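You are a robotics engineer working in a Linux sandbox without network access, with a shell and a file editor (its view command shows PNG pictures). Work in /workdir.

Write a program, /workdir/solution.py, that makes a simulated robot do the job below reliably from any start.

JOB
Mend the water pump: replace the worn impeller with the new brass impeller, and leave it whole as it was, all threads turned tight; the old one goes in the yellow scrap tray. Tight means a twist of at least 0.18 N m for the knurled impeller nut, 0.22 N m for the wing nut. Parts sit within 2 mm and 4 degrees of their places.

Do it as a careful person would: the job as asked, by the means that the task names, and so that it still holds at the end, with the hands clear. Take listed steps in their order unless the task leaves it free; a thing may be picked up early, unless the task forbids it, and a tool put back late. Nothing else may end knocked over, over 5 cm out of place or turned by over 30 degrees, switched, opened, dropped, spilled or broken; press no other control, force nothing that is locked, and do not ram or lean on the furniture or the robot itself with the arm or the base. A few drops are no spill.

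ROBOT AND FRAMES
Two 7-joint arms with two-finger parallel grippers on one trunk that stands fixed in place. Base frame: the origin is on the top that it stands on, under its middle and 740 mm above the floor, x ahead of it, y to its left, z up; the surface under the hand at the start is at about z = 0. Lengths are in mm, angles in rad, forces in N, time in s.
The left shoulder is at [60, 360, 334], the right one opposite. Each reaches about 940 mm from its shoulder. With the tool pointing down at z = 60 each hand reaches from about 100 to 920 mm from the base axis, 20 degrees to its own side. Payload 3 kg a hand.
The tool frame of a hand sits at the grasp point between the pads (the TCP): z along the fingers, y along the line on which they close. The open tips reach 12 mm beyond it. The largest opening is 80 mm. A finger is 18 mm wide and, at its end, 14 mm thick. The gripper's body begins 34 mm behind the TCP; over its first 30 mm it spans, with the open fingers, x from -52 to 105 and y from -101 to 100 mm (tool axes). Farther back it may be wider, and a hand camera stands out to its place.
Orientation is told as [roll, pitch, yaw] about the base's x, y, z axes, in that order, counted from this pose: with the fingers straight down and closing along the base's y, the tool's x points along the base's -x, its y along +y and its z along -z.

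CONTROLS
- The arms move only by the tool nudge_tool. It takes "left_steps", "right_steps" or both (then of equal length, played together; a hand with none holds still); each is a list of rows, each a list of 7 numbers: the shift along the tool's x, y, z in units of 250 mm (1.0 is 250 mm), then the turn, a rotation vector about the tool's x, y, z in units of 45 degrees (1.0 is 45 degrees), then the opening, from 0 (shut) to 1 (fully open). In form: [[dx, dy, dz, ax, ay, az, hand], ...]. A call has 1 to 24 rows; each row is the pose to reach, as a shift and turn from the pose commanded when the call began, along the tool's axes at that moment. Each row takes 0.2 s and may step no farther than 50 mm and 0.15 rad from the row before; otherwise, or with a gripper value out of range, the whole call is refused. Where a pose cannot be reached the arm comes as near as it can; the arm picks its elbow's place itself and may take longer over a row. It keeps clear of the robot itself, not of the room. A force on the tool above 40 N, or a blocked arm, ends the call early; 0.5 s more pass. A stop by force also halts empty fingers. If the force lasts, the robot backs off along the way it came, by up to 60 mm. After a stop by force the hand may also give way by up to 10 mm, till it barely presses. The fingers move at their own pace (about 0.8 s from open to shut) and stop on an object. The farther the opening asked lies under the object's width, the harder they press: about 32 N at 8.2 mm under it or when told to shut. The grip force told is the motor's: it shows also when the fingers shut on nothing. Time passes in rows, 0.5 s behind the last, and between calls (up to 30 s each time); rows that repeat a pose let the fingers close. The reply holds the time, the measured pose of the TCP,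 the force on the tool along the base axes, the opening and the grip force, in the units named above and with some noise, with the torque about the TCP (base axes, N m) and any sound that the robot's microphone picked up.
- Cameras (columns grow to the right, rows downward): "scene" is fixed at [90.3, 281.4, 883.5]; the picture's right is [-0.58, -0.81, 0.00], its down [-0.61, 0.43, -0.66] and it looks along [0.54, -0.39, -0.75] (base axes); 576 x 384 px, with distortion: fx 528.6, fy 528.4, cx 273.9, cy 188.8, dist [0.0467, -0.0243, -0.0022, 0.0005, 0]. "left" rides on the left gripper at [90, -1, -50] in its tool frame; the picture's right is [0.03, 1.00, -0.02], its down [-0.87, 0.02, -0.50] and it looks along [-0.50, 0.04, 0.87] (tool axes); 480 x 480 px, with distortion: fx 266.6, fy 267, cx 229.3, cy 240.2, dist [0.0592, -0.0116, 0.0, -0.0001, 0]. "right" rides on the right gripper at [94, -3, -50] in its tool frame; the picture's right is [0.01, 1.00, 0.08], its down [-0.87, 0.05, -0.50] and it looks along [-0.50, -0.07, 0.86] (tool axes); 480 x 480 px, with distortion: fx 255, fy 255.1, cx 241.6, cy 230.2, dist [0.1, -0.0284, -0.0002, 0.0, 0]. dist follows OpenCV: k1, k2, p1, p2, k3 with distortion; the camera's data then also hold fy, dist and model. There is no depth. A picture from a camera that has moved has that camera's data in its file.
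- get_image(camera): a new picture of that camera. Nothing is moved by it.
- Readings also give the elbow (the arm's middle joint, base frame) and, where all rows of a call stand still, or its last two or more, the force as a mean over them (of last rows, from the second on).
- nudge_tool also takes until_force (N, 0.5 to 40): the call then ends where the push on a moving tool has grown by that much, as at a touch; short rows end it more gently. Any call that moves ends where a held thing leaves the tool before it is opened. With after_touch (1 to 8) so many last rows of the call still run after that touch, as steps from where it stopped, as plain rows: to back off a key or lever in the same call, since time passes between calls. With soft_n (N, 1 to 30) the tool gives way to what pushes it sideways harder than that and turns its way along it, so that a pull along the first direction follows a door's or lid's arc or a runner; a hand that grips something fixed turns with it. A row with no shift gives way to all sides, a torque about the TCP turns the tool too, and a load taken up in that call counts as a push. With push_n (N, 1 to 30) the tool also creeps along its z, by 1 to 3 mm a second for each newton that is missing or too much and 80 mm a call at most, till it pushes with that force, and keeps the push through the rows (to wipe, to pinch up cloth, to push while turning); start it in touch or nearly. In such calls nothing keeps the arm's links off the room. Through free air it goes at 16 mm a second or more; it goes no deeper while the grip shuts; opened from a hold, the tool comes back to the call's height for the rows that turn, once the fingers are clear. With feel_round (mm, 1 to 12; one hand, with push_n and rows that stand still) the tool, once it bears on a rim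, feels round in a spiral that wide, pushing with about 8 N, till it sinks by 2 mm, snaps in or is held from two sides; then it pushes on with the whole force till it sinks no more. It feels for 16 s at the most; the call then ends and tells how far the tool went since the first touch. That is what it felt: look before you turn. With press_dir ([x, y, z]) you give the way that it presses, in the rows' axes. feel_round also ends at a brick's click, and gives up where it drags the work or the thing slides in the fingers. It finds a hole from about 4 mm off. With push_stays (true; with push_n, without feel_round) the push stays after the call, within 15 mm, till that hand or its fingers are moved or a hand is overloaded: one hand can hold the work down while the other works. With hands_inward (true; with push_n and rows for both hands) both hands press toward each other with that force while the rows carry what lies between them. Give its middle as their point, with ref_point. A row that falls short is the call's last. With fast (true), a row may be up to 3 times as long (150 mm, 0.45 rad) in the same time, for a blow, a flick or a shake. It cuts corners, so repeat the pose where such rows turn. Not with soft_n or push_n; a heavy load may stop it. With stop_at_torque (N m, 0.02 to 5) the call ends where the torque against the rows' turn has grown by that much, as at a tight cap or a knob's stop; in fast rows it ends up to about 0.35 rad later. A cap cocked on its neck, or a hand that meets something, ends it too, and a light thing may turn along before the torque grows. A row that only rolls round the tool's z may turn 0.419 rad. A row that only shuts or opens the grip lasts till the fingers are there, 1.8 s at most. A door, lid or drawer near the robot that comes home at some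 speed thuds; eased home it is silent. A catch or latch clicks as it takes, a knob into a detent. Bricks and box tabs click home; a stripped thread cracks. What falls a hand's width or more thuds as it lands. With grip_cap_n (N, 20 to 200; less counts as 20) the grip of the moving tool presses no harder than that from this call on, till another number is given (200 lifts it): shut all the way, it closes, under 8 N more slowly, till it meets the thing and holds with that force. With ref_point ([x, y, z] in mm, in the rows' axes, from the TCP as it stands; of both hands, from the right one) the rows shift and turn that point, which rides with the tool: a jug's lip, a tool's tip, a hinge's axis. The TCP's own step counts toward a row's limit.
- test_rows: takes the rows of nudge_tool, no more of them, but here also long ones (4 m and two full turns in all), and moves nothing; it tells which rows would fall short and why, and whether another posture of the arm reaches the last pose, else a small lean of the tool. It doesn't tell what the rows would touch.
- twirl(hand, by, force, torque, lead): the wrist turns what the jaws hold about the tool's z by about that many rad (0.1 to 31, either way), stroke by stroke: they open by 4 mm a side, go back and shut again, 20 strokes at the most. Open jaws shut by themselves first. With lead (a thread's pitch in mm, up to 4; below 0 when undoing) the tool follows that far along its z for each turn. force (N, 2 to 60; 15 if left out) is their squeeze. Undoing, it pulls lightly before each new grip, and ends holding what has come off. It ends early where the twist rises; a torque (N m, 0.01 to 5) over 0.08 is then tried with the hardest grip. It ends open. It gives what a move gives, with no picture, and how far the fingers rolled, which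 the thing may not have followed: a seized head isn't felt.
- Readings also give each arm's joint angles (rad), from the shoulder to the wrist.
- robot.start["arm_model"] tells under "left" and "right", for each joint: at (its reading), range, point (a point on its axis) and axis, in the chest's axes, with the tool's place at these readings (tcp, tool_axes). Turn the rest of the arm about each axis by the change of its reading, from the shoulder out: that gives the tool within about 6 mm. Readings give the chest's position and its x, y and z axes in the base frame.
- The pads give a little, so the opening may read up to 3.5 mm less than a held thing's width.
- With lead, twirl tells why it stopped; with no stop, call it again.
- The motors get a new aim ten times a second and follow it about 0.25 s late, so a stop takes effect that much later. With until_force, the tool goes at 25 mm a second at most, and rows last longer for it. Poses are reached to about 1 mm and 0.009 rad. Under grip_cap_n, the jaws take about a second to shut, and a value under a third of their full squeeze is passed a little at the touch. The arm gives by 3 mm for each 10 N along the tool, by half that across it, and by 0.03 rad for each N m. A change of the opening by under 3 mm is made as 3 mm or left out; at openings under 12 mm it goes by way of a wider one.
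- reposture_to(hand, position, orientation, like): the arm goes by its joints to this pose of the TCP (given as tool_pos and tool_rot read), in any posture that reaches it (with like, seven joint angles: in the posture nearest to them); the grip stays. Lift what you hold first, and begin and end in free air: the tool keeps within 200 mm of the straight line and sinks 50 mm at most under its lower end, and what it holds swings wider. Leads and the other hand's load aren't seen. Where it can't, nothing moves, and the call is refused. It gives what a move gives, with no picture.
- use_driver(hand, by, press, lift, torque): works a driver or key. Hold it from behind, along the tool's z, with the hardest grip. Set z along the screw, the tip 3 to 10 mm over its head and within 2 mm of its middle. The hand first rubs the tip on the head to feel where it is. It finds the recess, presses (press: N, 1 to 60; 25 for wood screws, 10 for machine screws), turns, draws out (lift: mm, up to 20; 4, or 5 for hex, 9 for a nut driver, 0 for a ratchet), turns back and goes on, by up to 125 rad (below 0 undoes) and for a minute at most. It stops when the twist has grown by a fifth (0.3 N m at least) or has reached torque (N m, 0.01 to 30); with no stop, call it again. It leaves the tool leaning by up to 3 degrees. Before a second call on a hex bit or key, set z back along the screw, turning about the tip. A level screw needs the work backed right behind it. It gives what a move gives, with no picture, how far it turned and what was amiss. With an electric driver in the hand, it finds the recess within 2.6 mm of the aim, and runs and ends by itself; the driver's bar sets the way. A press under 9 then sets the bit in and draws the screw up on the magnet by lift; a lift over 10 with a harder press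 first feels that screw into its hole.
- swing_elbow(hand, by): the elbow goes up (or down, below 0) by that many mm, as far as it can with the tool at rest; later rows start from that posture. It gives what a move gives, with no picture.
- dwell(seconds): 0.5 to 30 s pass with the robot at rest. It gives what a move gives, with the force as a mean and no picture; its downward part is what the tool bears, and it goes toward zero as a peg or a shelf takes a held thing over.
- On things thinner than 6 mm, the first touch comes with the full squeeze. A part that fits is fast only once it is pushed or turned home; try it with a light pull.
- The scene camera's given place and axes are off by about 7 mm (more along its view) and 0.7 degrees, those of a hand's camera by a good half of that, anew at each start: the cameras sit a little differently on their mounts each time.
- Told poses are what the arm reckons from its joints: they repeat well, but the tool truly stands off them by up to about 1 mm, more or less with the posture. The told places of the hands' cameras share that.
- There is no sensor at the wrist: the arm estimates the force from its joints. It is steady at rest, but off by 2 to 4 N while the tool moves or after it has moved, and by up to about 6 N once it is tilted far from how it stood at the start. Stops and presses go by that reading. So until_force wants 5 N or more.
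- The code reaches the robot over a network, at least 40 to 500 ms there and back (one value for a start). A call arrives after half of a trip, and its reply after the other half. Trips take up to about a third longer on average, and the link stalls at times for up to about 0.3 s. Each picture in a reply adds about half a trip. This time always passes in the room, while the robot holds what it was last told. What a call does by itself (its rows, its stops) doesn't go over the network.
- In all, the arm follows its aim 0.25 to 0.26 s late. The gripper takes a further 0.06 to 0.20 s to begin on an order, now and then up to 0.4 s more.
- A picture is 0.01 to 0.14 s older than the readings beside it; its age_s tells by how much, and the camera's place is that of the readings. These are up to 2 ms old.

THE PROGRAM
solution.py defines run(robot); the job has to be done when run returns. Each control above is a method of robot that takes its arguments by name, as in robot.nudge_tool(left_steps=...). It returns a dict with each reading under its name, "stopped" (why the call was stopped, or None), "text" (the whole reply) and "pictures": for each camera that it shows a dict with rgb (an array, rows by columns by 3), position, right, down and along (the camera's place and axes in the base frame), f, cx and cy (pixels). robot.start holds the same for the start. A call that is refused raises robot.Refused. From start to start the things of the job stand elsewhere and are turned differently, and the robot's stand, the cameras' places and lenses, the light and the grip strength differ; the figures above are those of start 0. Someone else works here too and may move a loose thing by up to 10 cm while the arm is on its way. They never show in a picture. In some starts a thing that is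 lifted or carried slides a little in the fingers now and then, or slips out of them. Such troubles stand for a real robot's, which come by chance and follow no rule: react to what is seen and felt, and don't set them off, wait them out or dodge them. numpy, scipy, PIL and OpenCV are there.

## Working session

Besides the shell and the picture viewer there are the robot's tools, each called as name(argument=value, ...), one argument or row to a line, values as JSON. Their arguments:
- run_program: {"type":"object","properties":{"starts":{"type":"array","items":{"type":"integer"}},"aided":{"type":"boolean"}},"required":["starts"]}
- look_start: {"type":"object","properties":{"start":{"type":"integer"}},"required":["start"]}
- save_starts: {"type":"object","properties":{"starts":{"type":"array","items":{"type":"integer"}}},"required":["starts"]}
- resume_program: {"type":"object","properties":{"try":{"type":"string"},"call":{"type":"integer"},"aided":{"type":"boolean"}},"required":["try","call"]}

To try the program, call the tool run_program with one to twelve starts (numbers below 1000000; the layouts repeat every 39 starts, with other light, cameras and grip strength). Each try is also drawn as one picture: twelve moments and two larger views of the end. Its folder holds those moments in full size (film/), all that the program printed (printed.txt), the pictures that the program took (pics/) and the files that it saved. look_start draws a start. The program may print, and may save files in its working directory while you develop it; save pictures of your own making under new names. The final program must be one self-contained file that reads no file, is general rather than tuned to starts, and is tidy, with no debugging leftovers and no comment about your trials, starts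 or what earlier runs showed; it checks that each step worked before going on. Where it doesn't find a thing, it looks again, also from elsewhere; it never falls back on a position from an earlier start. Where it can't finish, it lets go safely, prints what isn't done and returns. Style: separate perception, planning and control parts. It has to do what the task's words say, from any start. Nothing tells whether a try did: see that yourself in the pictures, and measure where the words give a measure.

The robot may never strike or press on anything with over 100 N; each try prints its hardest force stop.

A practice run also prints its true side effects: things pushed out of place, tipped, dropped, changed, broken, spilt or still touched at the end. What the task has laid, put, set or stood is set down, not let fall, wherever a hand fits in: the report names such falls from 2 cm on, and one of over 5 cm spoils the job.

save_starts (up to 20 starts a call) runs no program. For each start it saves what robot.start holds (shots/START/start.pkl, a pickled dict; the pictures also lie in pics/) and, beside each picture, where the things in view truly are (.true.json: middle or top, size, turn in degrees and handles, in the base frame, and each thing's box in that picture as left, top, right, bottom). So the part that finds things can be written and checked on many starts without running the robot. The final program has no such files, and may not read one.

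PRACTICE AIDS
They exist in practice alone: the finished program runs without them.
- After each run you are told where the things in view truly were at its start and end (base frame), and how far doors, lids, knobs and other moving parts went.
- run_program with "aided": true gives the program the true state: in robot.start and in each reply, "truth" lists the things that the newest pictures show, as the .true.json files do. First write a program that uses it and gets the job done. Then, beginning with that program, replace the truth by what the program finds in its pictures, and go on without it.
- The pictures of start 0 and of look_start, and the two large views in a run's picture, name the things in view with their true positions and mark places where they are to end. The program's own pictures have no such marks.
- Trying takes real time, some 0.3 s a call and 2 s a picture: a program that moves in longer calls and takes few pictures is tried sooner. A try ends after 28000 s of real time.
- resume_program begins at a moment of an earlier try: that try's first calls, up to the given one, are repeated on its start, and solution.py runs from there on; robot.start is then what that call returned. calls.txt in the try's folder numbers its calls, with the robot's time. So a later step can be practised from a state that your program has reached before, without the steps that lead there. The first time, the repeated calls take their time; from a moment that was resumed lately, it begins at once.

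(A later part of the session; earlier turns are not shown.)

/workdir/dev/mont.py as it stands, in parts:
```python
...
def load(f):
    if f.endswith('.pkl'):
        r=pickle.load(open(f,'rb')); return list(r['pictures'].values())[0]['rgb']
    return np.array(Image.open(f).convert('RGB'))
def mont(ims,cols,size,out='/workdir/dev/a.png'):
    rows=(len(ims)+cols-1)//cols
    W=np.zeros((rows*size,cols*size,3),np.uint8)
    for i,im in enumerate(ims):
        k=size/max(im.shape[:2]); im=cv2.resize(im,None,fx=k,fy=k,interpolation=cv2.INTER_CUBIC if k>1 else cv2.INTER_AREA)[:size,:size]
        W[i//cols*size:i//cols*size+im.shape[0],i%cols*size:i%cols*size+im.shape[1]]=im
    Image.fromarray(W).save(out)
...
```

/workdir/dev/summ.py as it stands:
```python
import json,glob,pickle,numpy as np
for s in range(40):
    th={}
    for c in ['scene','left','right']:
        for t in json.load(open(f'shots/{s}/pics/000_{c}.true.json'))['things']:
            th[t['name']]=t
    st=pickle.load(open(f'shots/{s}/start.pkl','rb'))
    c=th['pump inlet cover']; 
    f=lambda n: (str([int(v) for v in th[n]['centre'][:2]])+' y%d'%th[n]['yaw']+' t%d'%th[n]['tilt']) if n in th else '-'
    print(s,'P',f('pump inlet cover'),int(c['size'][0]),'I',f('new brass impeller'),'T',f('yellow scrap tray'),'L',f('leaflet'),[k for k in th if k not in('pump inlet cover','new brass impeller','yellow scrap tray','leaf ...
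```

```bash
cd /workdir && ls && cat dev/lib0.py && cat dev/mont.py && ls runs
```

```text
dev
pics
runs
shots
solution.py
start0
import numpy as np, cv2, pickle
from scipy.spatial.transform import Rotation as Rot
R0=np.diag([-1.,1.,-1.])
def rz(a): return Rot.from_rotvec([0,0,a]).as_matrix()
def down(yaw): return rz(yaw)@R0
def wrap(a,p=2*np.pi): return (a+p/2)%p-p/2
class Arm:
    def __init__(s,robot,side):
        s.r=robot; s.side=side; s.last=robot.start; s.sync(); s.open=s.width/80
    def sync(s): s.p=s.pos.copy(); s.R=s.rot.copy()
    def g(s,k): return s.last[s.side+'_'+k]
    @property
    def pos(s): return np.array(s.g('tool_pos'),float)
    @property
    def rot(s): return Rot.from_euler('xyz',s.g('tool_rot')).as_matrix()@R0
    @property
    def width(s): return s.g('width')
    def show(s,tag=''):
        l=s.last
        extra=[x for x in l['text'].split('\n') if not x.startswith(('left_','right_','chest','time_s')) and 'joints allow' not in x]
        print(tag,'t',l['time_s'],s.g('tool_pos'),s.g('tool_rot'),'F',s.g('force'),'M',s.g('moment'),'w',s.width,s.g('finger_force'),[x[:70] for x in extra])
    def rows(s,poses,**kw):
        st=[list(s.R.T@(p-s.p)/250)+list(Rot.from_matrix(s.R.T@R).as_rotvec()/(np.pi/4))+[float(o)] for p,R,o in poses]
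        st=[[float(v) for v in r] for r in st]
        s.last=s.r.nudge_tool(**{s.side+'_steps':st},**kw)
        s.p,s.R,s.open=poses[-1]; s.p=np.array(s.p,float)
        if s.last['stopped'] or 'out of reach' in s.last['text'] or 'push_n' in kw or 'soft_n' in kw: s.sync()
        return s.last
    def go(s,p=None,R=None,o=None,step=45,astep=.14,**kw):
        p=s.p if p is None else np.array(p,float); R=s.R if R is None else R; o=s.open if o is None else o/80
        rv=Rot.from_matrix(s.R.T@R).as_rotvec()
        n=max(1,int(np.ceil(max(np.linalg.norm(p-s.p)/step,np.linalg.norm(rv)/astep))))
        P=[(s.p+(p-s.p)*k/n,s.R@Rot.from_rotvec(rv*k/n).as_matrix(),o) for k in range(1,n+1)]
        for i in range(0,n,20):
            s.rows(P[i:i+20],**kw)
            if s.last['stopped']: break
        return s.last
    def exact(s,p,R,n=3,verbose=False):
        s.go(p,R)
        for i in range(n):
            e=np.array(p)-s.pos; er=Rot.from_matrix(R@s.rot.T).as_rotvec()
            if verbose: print('   err',e.round(2),er.round(4))
            if np.abs(e).max()<.25 and np.abs(er).max()<.003: break
            s.go(s.p+e,Rot.from_rotvec(er).as_matrix()@s.R)
    def tr(s,name,pic=None):
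        r=s.pic(pic)
        for t in r['truth']:
            if name in t['name']: print('    T',t['name'],t.get('centre'),t['size'],t['yaw'],t.get('tilt'),t.get('foot_top_z'))
        return [t for t in r['truth'] if name in t['name']]
    def grip(s,o,**kw): return s.rows([(s.p,s.R,o/80)]*2,**kw)
    def pic(s,name=None,cam=None):
        cam=cam or s.side
        r=s.r.get_image(camera=cam); r['tool']=(s.pos,s.rot,s.width); s.seen=r
        if name: pickle.dump(r,open(name+'.pkl','wb'))
        return r
def truth(r,name): 
    return [t for t in r['truth'] if t['name']==name]
def shoulder(side): return np.array([60,360 if side=='left' else -360,334.])
def bearing(side,p): d=np.array(p)-shoulder(side); return np.arctan2(d[1],d[0])
def lean(side,p,lim=713):
    d=np.array(p)-shoulder(side); h=np.hypot(d[0],d[1]); b=bearing(side,p)
    for th in np.arange(0,.6,.005):
        if np.hypot(h-207*np.sin(th)-88*np.cos(th),d[2]+207*np.cos(th)-88*np.sin(th))<=lim: break
    return Rot.from_rotvec(th*np.array([np.sin(b),-np.cos(b),0])).as_matrix()
def near(A,name,p):
    ts=truth(A.last,name)
    if not ts: return None
    t=min(ts,key=lambda t:np.linalg.norm(np.array(t['centre'])-p)); return t
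def T(A,name,p=None):
    t=near(A,name,A.pos if p is None else p); return t and (t['centre'],t['yaw'],t['tilt'])
import sys,pickle,numpy as np,cv2
from PIL import Image
def load(f):
    if f.endswith('.pkl'):
        r=pickle.load(open(f,'rb')); return list(r['pictures'].values())[0]['rgb']
    return np.array(Image.open(f).convert('RGB'))
def mont(ims,cols,size,out='/workdir/dev/a.png'):
    rows=(len(ims)+cols-1)//cols
    W=np.zeros((rows*size,cols*size,3),np.uint8)
    for i,im in enumerate(ims):
        k=size/max(im.shape[:2]); im=cv2.resize(im,None,fx=k,fy=k,interpolation=cv2.INTER_CUBIC if k>1 else cv2.INTER_AREA)[:size,:size]
        W[i//cols*size:i//cols*size+im.shape[0],i%cols*size:i%cols*size+im.shape[1]]=im
    Image.fromarray(W).save(out)
if __name__=='__main__':
    mont([load(f) for f in sys.argv[3:]],int(sys.argv[1]),int(sys.argv[2]))
003_start0
004_start0
005_start0
006_start0
007_start0
008_start0
009_start0
009_start8
010_start0
011_start0
012_start0
013_start0
014_start0
015_start0
015_start1
015_start12
015_start5
015_start6
015_start8
```

```bash
cd /workdir && diff dev/lib0.py solution.py; python3 dev/summ.py; ls runs/015_start0 runs/015_start0/*
```

```text
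70a71,94
> def run(robot):
>     c=truth(robot.start,'pump inlet cover')[0]; P=np.array(c['centre']); s=c['size'][0]/156; top=c['foot_top_z'][1]
>     side='left' if P[1]>-15 else 'right'; other='right' if side=='left' else 'left'
>     A=Arm(robot,side); B=Arm(robot,other)
>     b=bearing(other,B.p); B.go(shoulder(other)*[1,1,0]+[230*np.cos(b),230*np.sin(b),580]); B.show('park'); print(B.g('elbow'),B.g('joint angles'))
>     sg=-1 if side=='left' else 1
>     def look(tg,yaw,z,tilt,name,safe=None):
>         R=down(yaw)@Rot.from_rotvec([0,tilt,0]).as_matrix()
>         cam=R@[90,0,-50]; ax=R@[-.5,0,.866]
>         p=tg-ax*((tg[2]-z-cam[2])/ax[2])-cam
>         R=lean(side,p)@R if tilt==0 else R
>         if safe: A.go([A.p[0],A.p[1],safe]); A.go([p[0],p[1],safe],R)
>         A.go(p,R); A.show(name)
>         e=np.array(A.g('elbow'))-shoulder(side); bb=bearing(side,A.pos); print('   elbow lat',round(-e[0]*np.sin(bb)+e[1]*np.cos(bb)),A.g('joint angles'))
>         A.pic(name)
>     C=P*[1,1,0]; C=C-150*C/np.linalg.norm(C); mid=bearing(side,C)+sg*.785
>     A.go([A.p[0],A.p[1],max(A.p[2],380)])
>     for i,(d,t,z) in enumerate([(-2.2,0,330),(-1.3,.45,330),(-.45,0,330),(.45,.45,330),(1.3,0,330),(2.2,.45,330)]):
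>         look(C,mid+sg*d,z,t,'t%d'%i)
>     mid=bearing(side,P)+sg*.785
>     for i,(d,h) in enumerate([(2.2,70),(.75,40),(-.75,70),(-2.2,40)]):
>         y=mid+sg*d; p=np.array([P[0],P[1],top+h])+25*np.array([np.cos(y),np.sin(y),0])
>         A.go(p,lean(side,p)@down(y)); A.show(); A.pic('p%d'%i)
>     A.grip(0); A.show('shut'); A.pic('p4')
0 P [705, -5] y-170 t0 156 I [545, 60] y98 t0 T [431, -86] y-154 t0 L [700, -284] y-169 t0 []
1 P [704, -174] y-178 t0 178 I [357, -73] y-156 t0 T [432, -258] y167 t0 L [704, -451] y-176 t0 []
2 P [722, -37] y-172 t0 155 I [663, 116] y20 t0 T - L [856, -308] y-175 t0 []
3 P [719, -71] y-168 t0 163 I [769, 87] y-75 t0 T [434, -82] y149 t0 L [798, -276] y-174 t0 []
4 P [685, -92] y-171 t0 174 I [359, -50] y-98 t0 T - L - []
5 P [757, 337] y-145 t0 174 I [562, 323] y83 t0 T [574, 99] y-127 t0 L - []
6 P [705, -71] y-173 t0 178 I [457, 12] y57 t0 T - L - []
7 P [714, 52] y-166 t0 175 I [473, 116] y-10 t0 T - L [816, -214] y-170 t0 []
8 P [739, -4] y-170 t0 170 I [471, 48] y-100 t0 T [552, -94] y-176 t0 L - []
9 P [706, -111] y-177 t0 171 I [453, -13] y-28 t0 T [383, -200] y-176 t0 L [779, -361] y-174 t0 []
10 P [712, 17] y-167 t0 157 I [507, 29] y72 t0 T - L - []
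11 P [712, -21] y-167 t0 179 I [569, -4] y179 t0 T - L [761, -296] y-168 t0 []
12 P [615, -292] y172 t0 162 I [420, -165] y85 t0 T [320, -337] y-178 t0 L [569, -562] y175 t0 []
13 P [681, -153] y-178 t0 177 I [661, 7] y-18 t0 T [398, -169] y-165 t0 L [606, -432] y-179 t0 []
14 P [614, -257] y178 t0 176 I [513, -112] y175 t0 T - L [663, -516] y-180 t0 []
15 P [617, -107] y-179 t0 176 I [471, 21] y-13 t0 T - L [665, -373] y-173 t0 []
16 P [607, -156] y176 t0 172 I [449, -65] y99 t0 T - L [549, -431] y176 t0 []
17 P [763, 354] y-145 t0 161 I [520, 326] y-15 t0 T - L - []
18 P [646, -198] y178 t0 153 I [554, -81] y93 t0 T [367, -218] y173 t0 L [551, -475] y178 t0 []
19 P [644, -238] y176 t0 159 I [507, -145] y-12 t0 T - L - []
20 P [617, -260] y179 t0 153 I [463, -134] y53 t0 T - L [527, -540] y177 t0 []
21 P [677, -209] y178 t0 166 I [648, -46] y137 t0 T - L [561, -420] y177 t0 []
22 P [720, -116] y-178 t0 156 I [569, -40] y95 t0 T [456, -325] y174 t0 L - []
23 P [768, 231] y-150 t0 159 I [577, 289] y83 t0 T - L - []
24 P [649, -245] y179 t0 167 I [512, -145] y16 t0 T - L [633, -514] y178 t0 []
25 P [738, -57] y-166 t0 172 I [632, 55] y-35 t0 T [447, -146] y-142 t0 L [785, -339] y-169 t0 []
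26 P [732, -46] y-173 t0 178 I [489, 51] y-109 t0 T - L [734, -324] y-173 t0 []
27 P [754, 374] y-144 t0 157 I [565, 377] y121 t0 T - L - []
28 P [746, 279] y-148 t0 164 I [464, 222] y110 t0 T - L - []
29 P [648, -254] y176 t0 178 I [344, -108] y149 t0 T [363, -287] y-178 t0 L [676, -520] y172 t0 []
30 P [768, 289] y-149 t0 165 I [553, 308] y-23 t0 T [531, 109] y-157 t0 L - []
31 P [712, -7] y-168 t0 172 I [509, 81] y108 t0 T [449, -174] y164 t0 L [822, -190] y-161 t0 []
32 P [183, 42] y-97 t0 159 I [13, -146] y-71 t0 T [242, -232] y-83 t0 L [448, 88] y-96 t0 []
33 P [624, -244] y176 t0 160 I [555, -108] y144 t0 T [413, -267] y29 t0 L [544, -525] y175 t0 []
34 P [725, -21] y-171 t0 180 I [521, 56] y-33 t0 T - L [815, -252] y-173 t0 []
35 P [643, -222] y-177 t0 166 I [341, -84] y-5 t0 T [432, -234] y-167 t0 L [615, -504] y-176 t0 []
36 P [662, -223] y177 t0 172 I [403, -75] y-6 t0 T [352, -297] y146 t0 L [670, -486] y178 t0 []
37 P [621, -195] y-178 t0 170 I [441, -98] y10 t0 T [377, -335] y-157 t0 L - []
38 P [643, -246] y175 t0 166 I [388, -126] y-49 t0 T [336, -287] y173 t0 L [698, -473] y162 t0 []
39 P [705, -5] y-170 t0 156 I [545, 60] y98 t0 T - L [700, -284] y-169 t0 []
runs/015_start0/calls.txt
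runs/015_start0/film.png
runs/015_start0/p0.pkl
runs/015_start0/p1.pkl
runs/015_start0/p2.pkl
runs/015_start0/p3.pkl
runs/015_start0/p4.pkl
runs/015_start0/printed.txt
runs/015_start0/solution.py
runs/015_start0/t0.pkl
runs/015_start0/t1.pkl
runs/015_start0/t2.pkl
runs/015_start0/t3.pkl
runs/015_start0/t4.pkl
runs/015_start0/t5.pkl

runs/015_start0:
calls.txt
film
film.png
p0.pkl
p1.pkl
p2.pkl
p3.pkl
p4.pkl
pics
printed.txt
solution.py
t0.pkl
t1.pkl
t2.pkl
t3.pkl
t4.pkl
t5.pkl

runs/015_start0/film:
00_0s.png
01_7s.png
02_7s.png
03_13s.png
04_18s.png
05_18s.png
06_24s.png
07_24s.png
08_31s.png
09_36s.png
10_36s.png
11_37s.png

runs/015_start0/pics:
000_left.json
000_left.png
000_right.json
000_right.png
000_scene.json
000_scene.png
005_left.json
005_left.png
007_left.json
007_left.png
010_left.json
010_left.png
012_left.json
012_left.png
015_left.json
015_left.png
017_left.json
017_left.png
019_left.json
019_left.png
022_left.json
022_left.png
025_left.json
025_left.png
027_left.json
027_left.png
030_left.json
030_left.png
```

```bash
cd /workdir && python3 dev/mont.py 4 480 runs/015_start0/t?.pkl runs/015_start0/p?.pkl runs/015_start0/pics/000_scene.png
```

```text
(no output)
```

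View /workdir/dev/a.png

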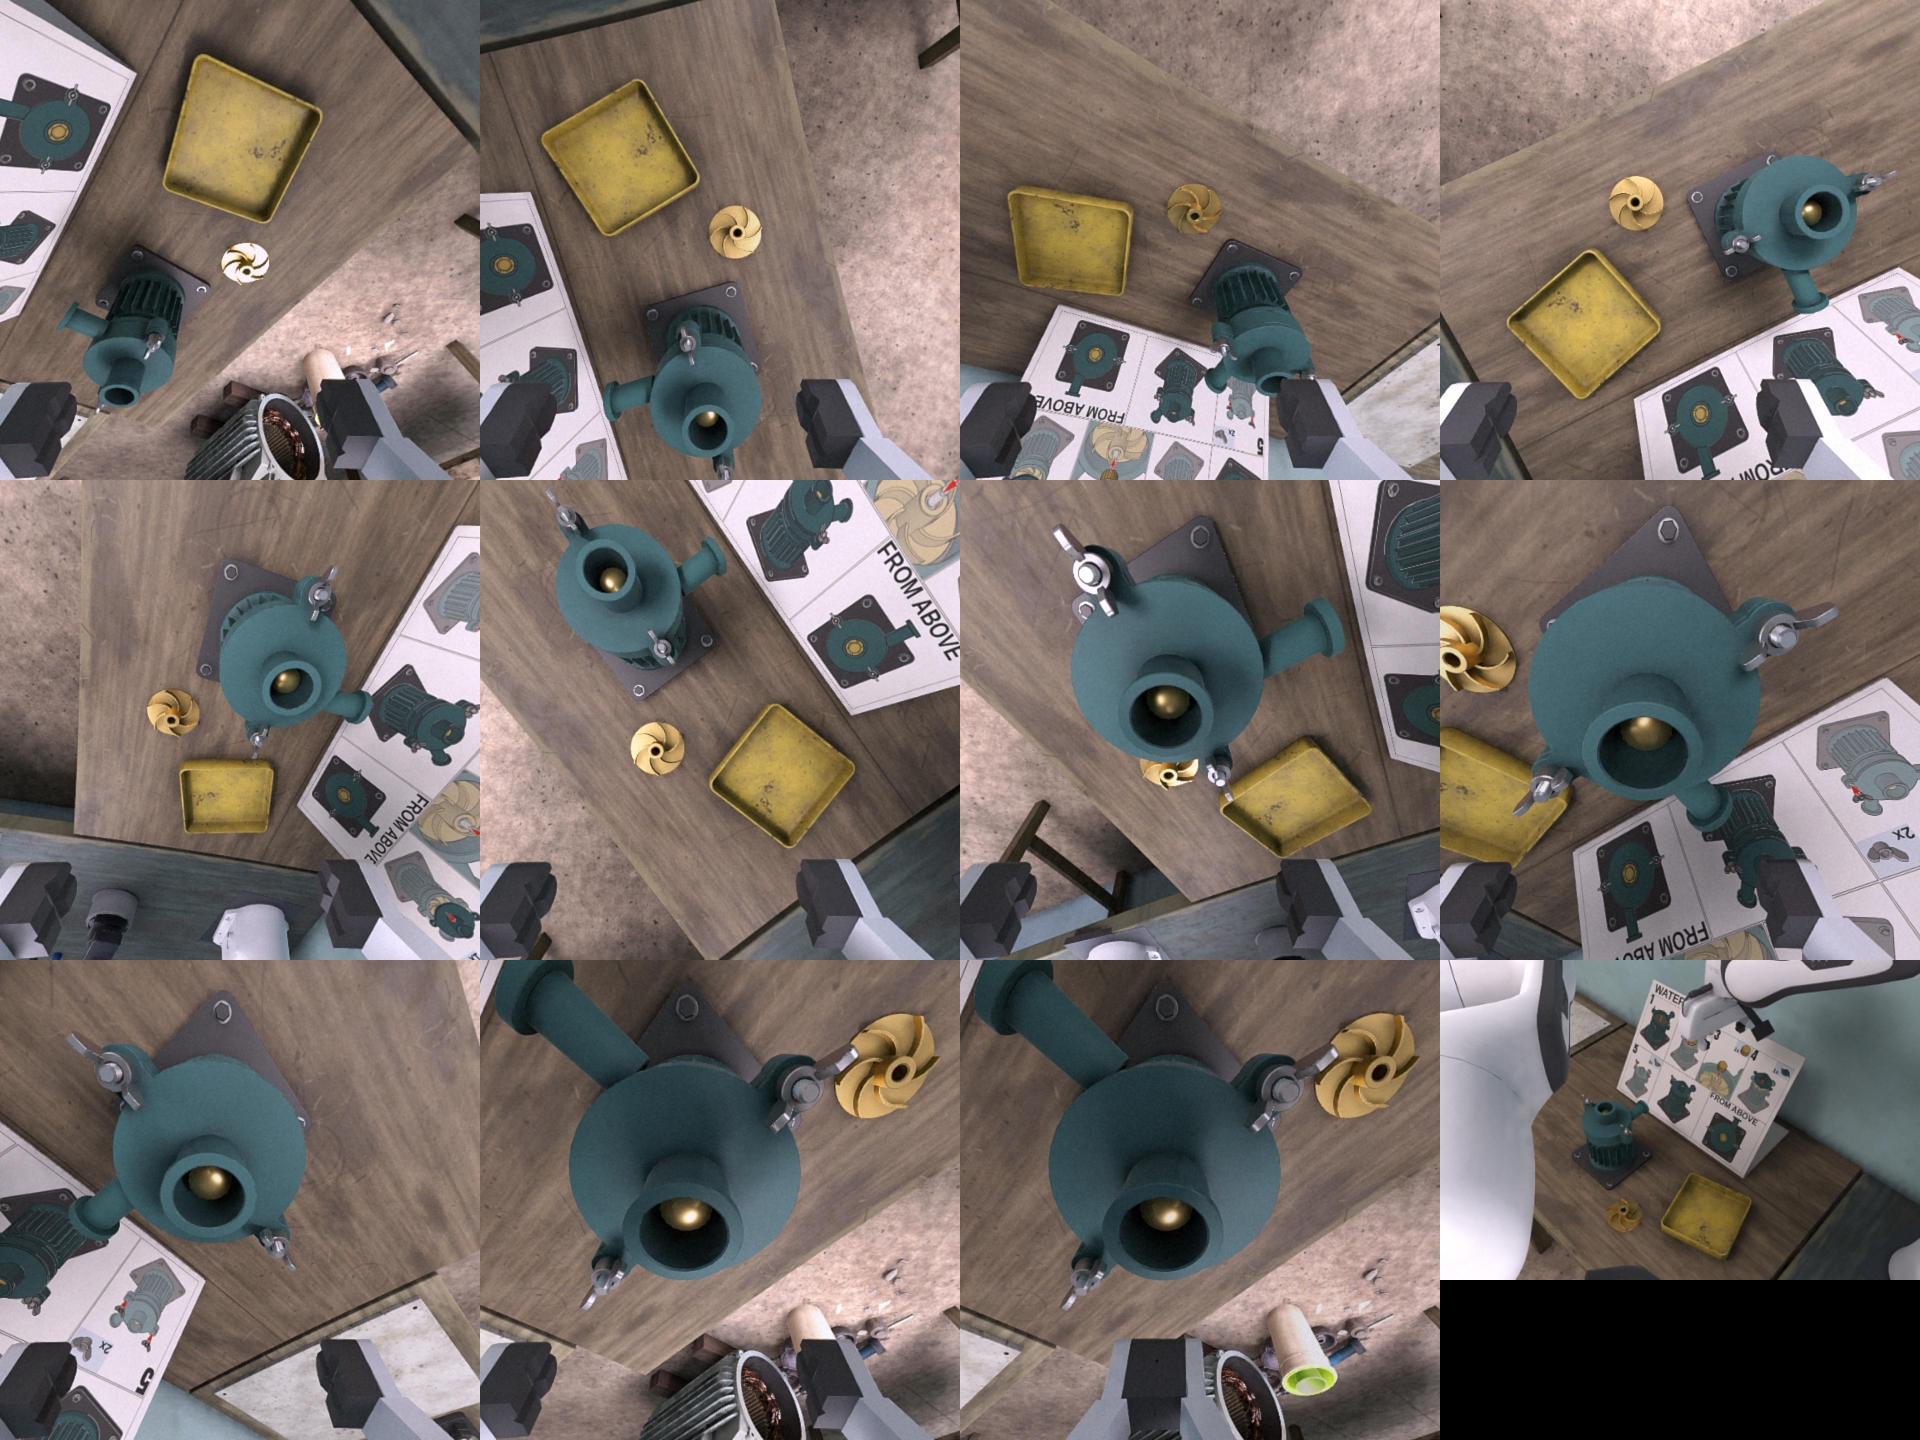

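```bash
cd /workdir && python3 dev/mont.py 5 384 $(for s in 1 5 8 12; do echo runs/015_start$s/t{1,4}.pkl runs/015_start$s/p{0,1,2}.pkl; done); cat runs/015_start6/printed.txt | tail -5
```

```text
           ~~~~~~~~~~~~^^
Refused: 1.00125 is not a number from 0 to 1
```

View /workdir/dev/a.png

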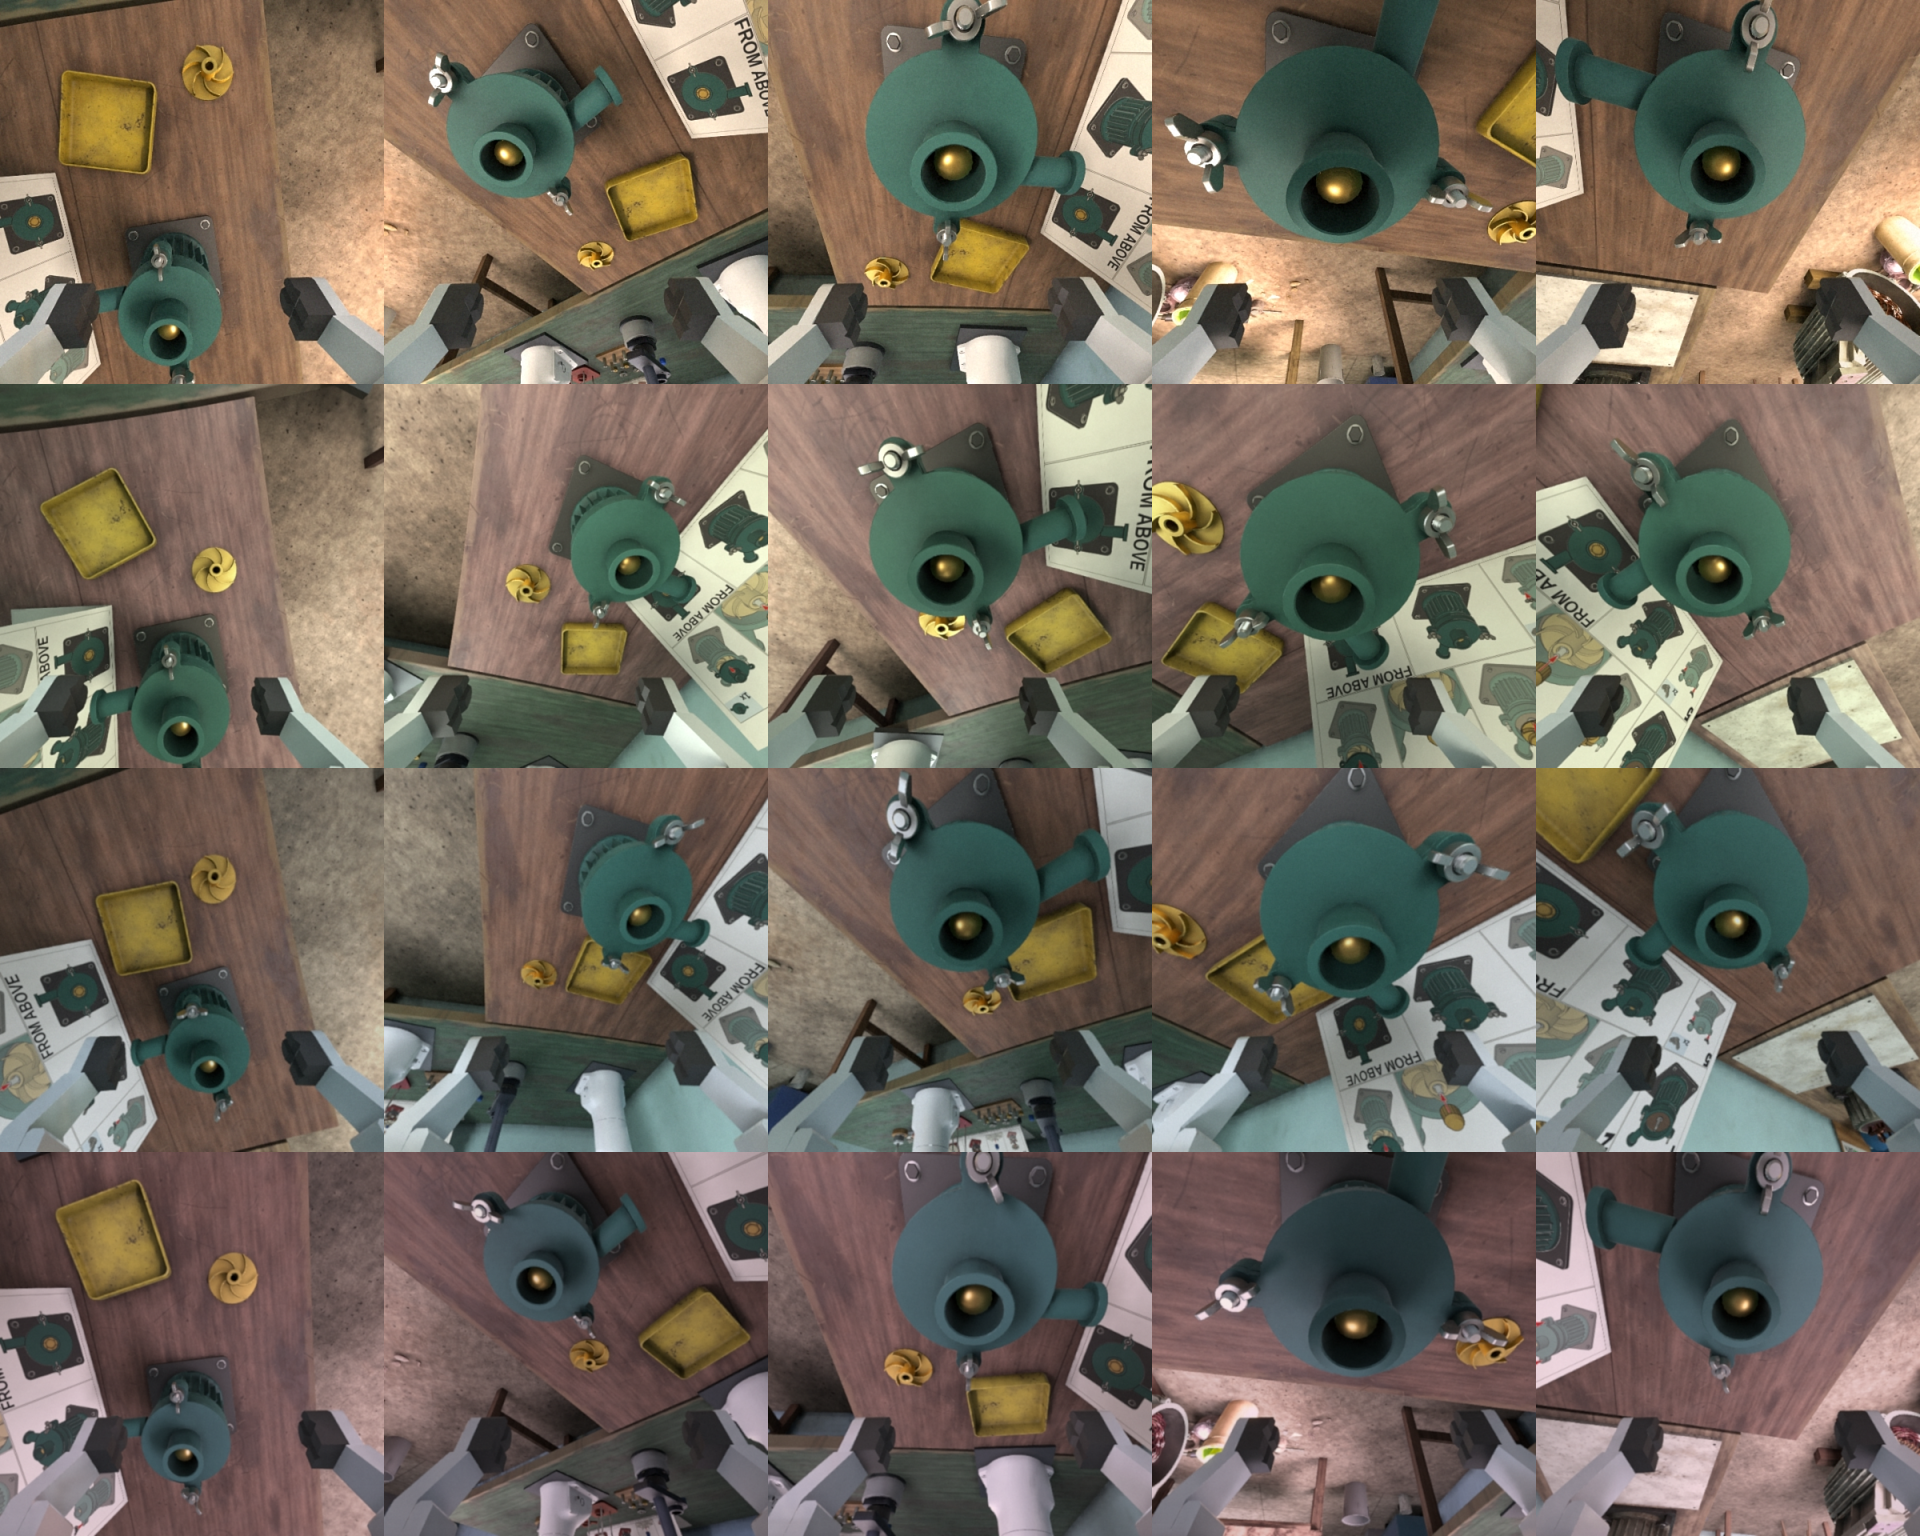

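```bash
cd /workdir && python3 -c "
import pickle,numpy as np
r=pickle.load(open('runs/015_start1/p1.pkl','rb'))
p=list(r['pictures'].values())[0]
print({k:v for k,v in p.items() if k!='rgb'})
for t in r['truth']: print(t)
import cv2
from PIL import Image
ims=[]
for s,n,box in [(1,'p1',(0,110,140,250)),(1,'p1',(310,190,450,330)),(0,'p1',(270,90,410,230)),(0,'p3',(260,60,400,200)),(1,'p0',(170,0,310,140)),(0,'p3',(60,250,200,390))]:
    r=pickle.load(open(f'runs/015_start{s}/{n}.pkl','rb')); im=list(r['pictures'].values())[0]['rgb']
    ims.append(im[box[1]:box[3],box[0]:box[2]])
import sys; sys.path.insert(0,'dev'); from mont import mont
mont(ims,3,500)
"
```

```text
{'position': array([ 723. , -230.4,  288.9]), 'right': array([-0.9694, -0.243 ,  0.0338]), 'down': array([-0.1888,  0.8268,  0.53  ]), 'along': array([-0.1567,  0.5074, -0.8473]), 'f': 268.5, 'cx': 234.7, 'cy': 248.4, 'fy': 268.7, 'dist': array([ 0.0587, -0.0305,  0.0007, -0.0007,  0.    ]), 'model': 'radial', 'age_s': 0.031}
{'name': 'new brass impeller', 'centre': [357.0, -73.0, 5.0], 'size': [92.0, 92.0, 30.0], 'yaw': -156.0, 'tilt': 0, 'foot_top_z': [-10.0, 20.0]}
{'name': 'pump inlet cover', 'centre': [704.0, -174.0, 171.0], 'size': [178.0, 129.0, 53.0], 'yaw': -178.0, 'tilt': 0, 'foot_top_z': [145.0, 197.0]}
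{'name': 'knurled impeller nut', 'centre': [704.0, -174.0, 173.0], 'size': [27.0, 27.0, 21.0], 'yaw': 148.0, 'tilt': 0, 'foot_top_z': [162.0, 184.0]}
{'name': 'wing nut', 'centre': [780.0, -171.0, 167.0], 'size': [43.0, 18.0, 22.0], 'yaw': -65.0, 'tilt': 0, 'foot_top_z': [156.0, 178.0]}
{'name': 'wing nut', 'centre': [628.0, -177.0, 166.0], 'size': [43.0, 18.0, 22.0], 'yaw': -178.0, 'tilt': 0, 'foot_top_z': [155.0, 177.0]}
{'name': 'worn impeller', 'centre': [704.0, -174.0, 145.0], 'size': [92.0, 92.0, 30.0], 'yaw': -178.0, 'tilt': 0, 'foot_top_z': [130.0, 160.0]}
{'name': 'pan', 'top': [432.0, -258.0, -6.0], 'size': [149.0, 149.0], 'yaw': 167.0}
{'name': 'leaflet', 'centre': [704.0, -451.0, 114.0], 'size': [393.0, 180.0, 248.0], 'yaw': -176.0, 'tilt': 0, 'foot_top_z': [-10.0, 238.0]}
{'name': 'yellow scrap tray', 'centre': [432.0, -258.0, 6.0], 'size': [155.0, 155.0, 31.0], 'yaw': 167.0, 'tilt': 0, 'foot_top_z': [-10.0, 22.0]}
```

View /workdir/dev/a.png

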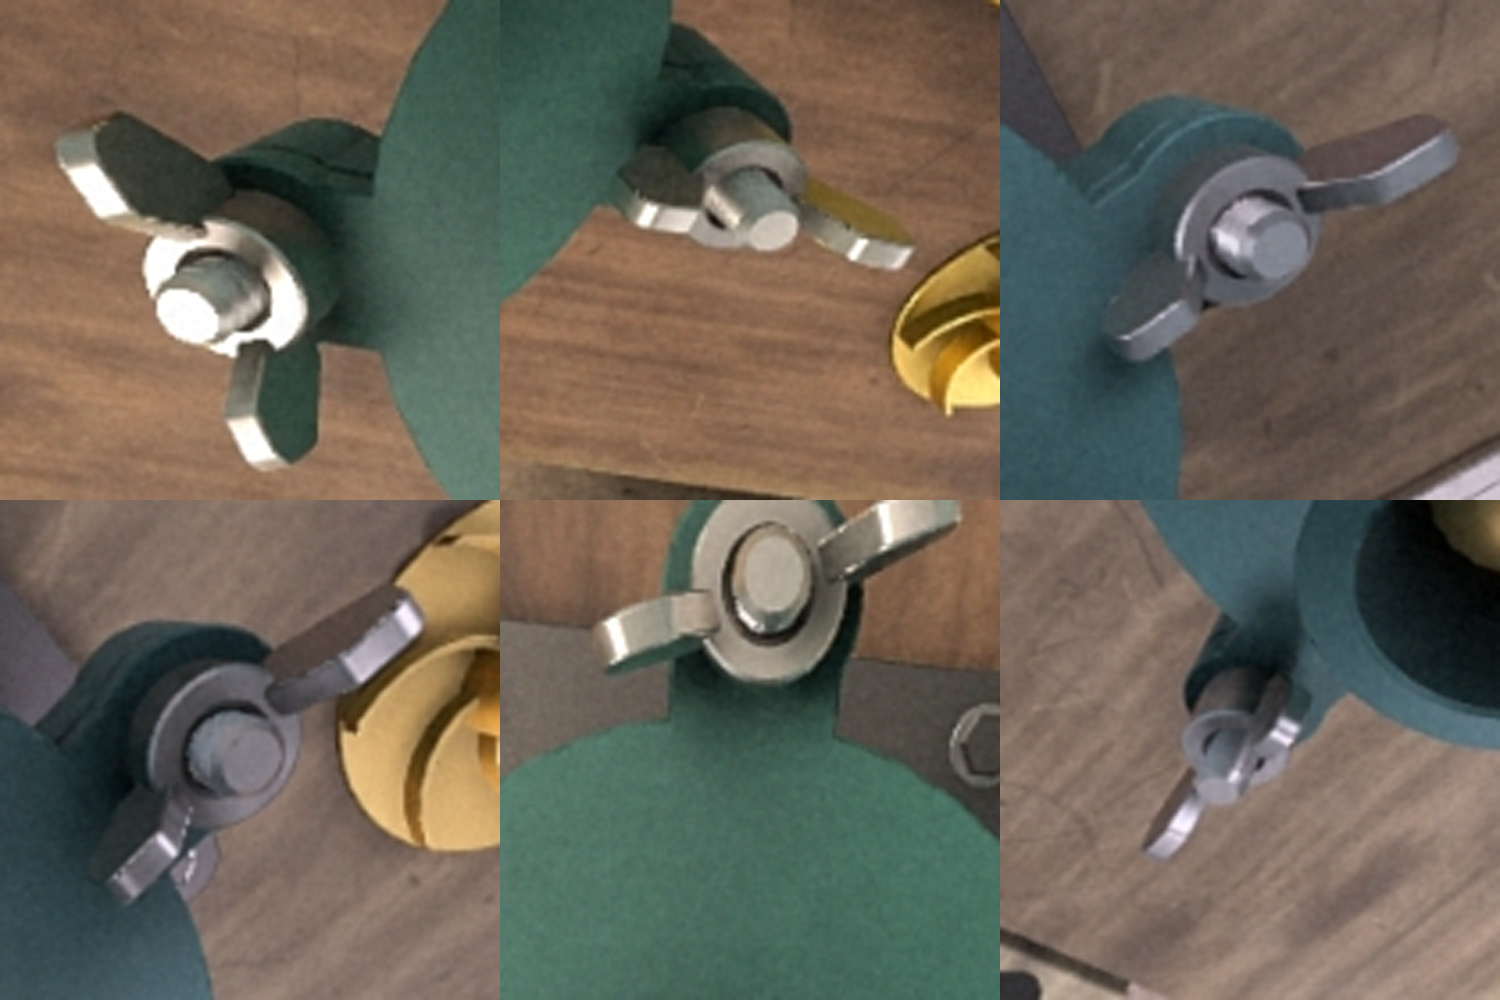

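```bash
mkdir -p /workdir/src && cd /workdir && python3 dev/mont.py 8 250 $(for s in $(seq 0 39); do echo shots/$s/pics/000_scene.png; done) && python3 - <<'E'
from PIL import Image
import numpy as np
a=np.array(Image.open('/workdir/dev/a.png'))
a=np.concatenate([a[i*250:i*250+168] for i in range(5)])
Image.fromarray(a).save('/workdir/dev/a.png')
E
```

```text
(no output)
```

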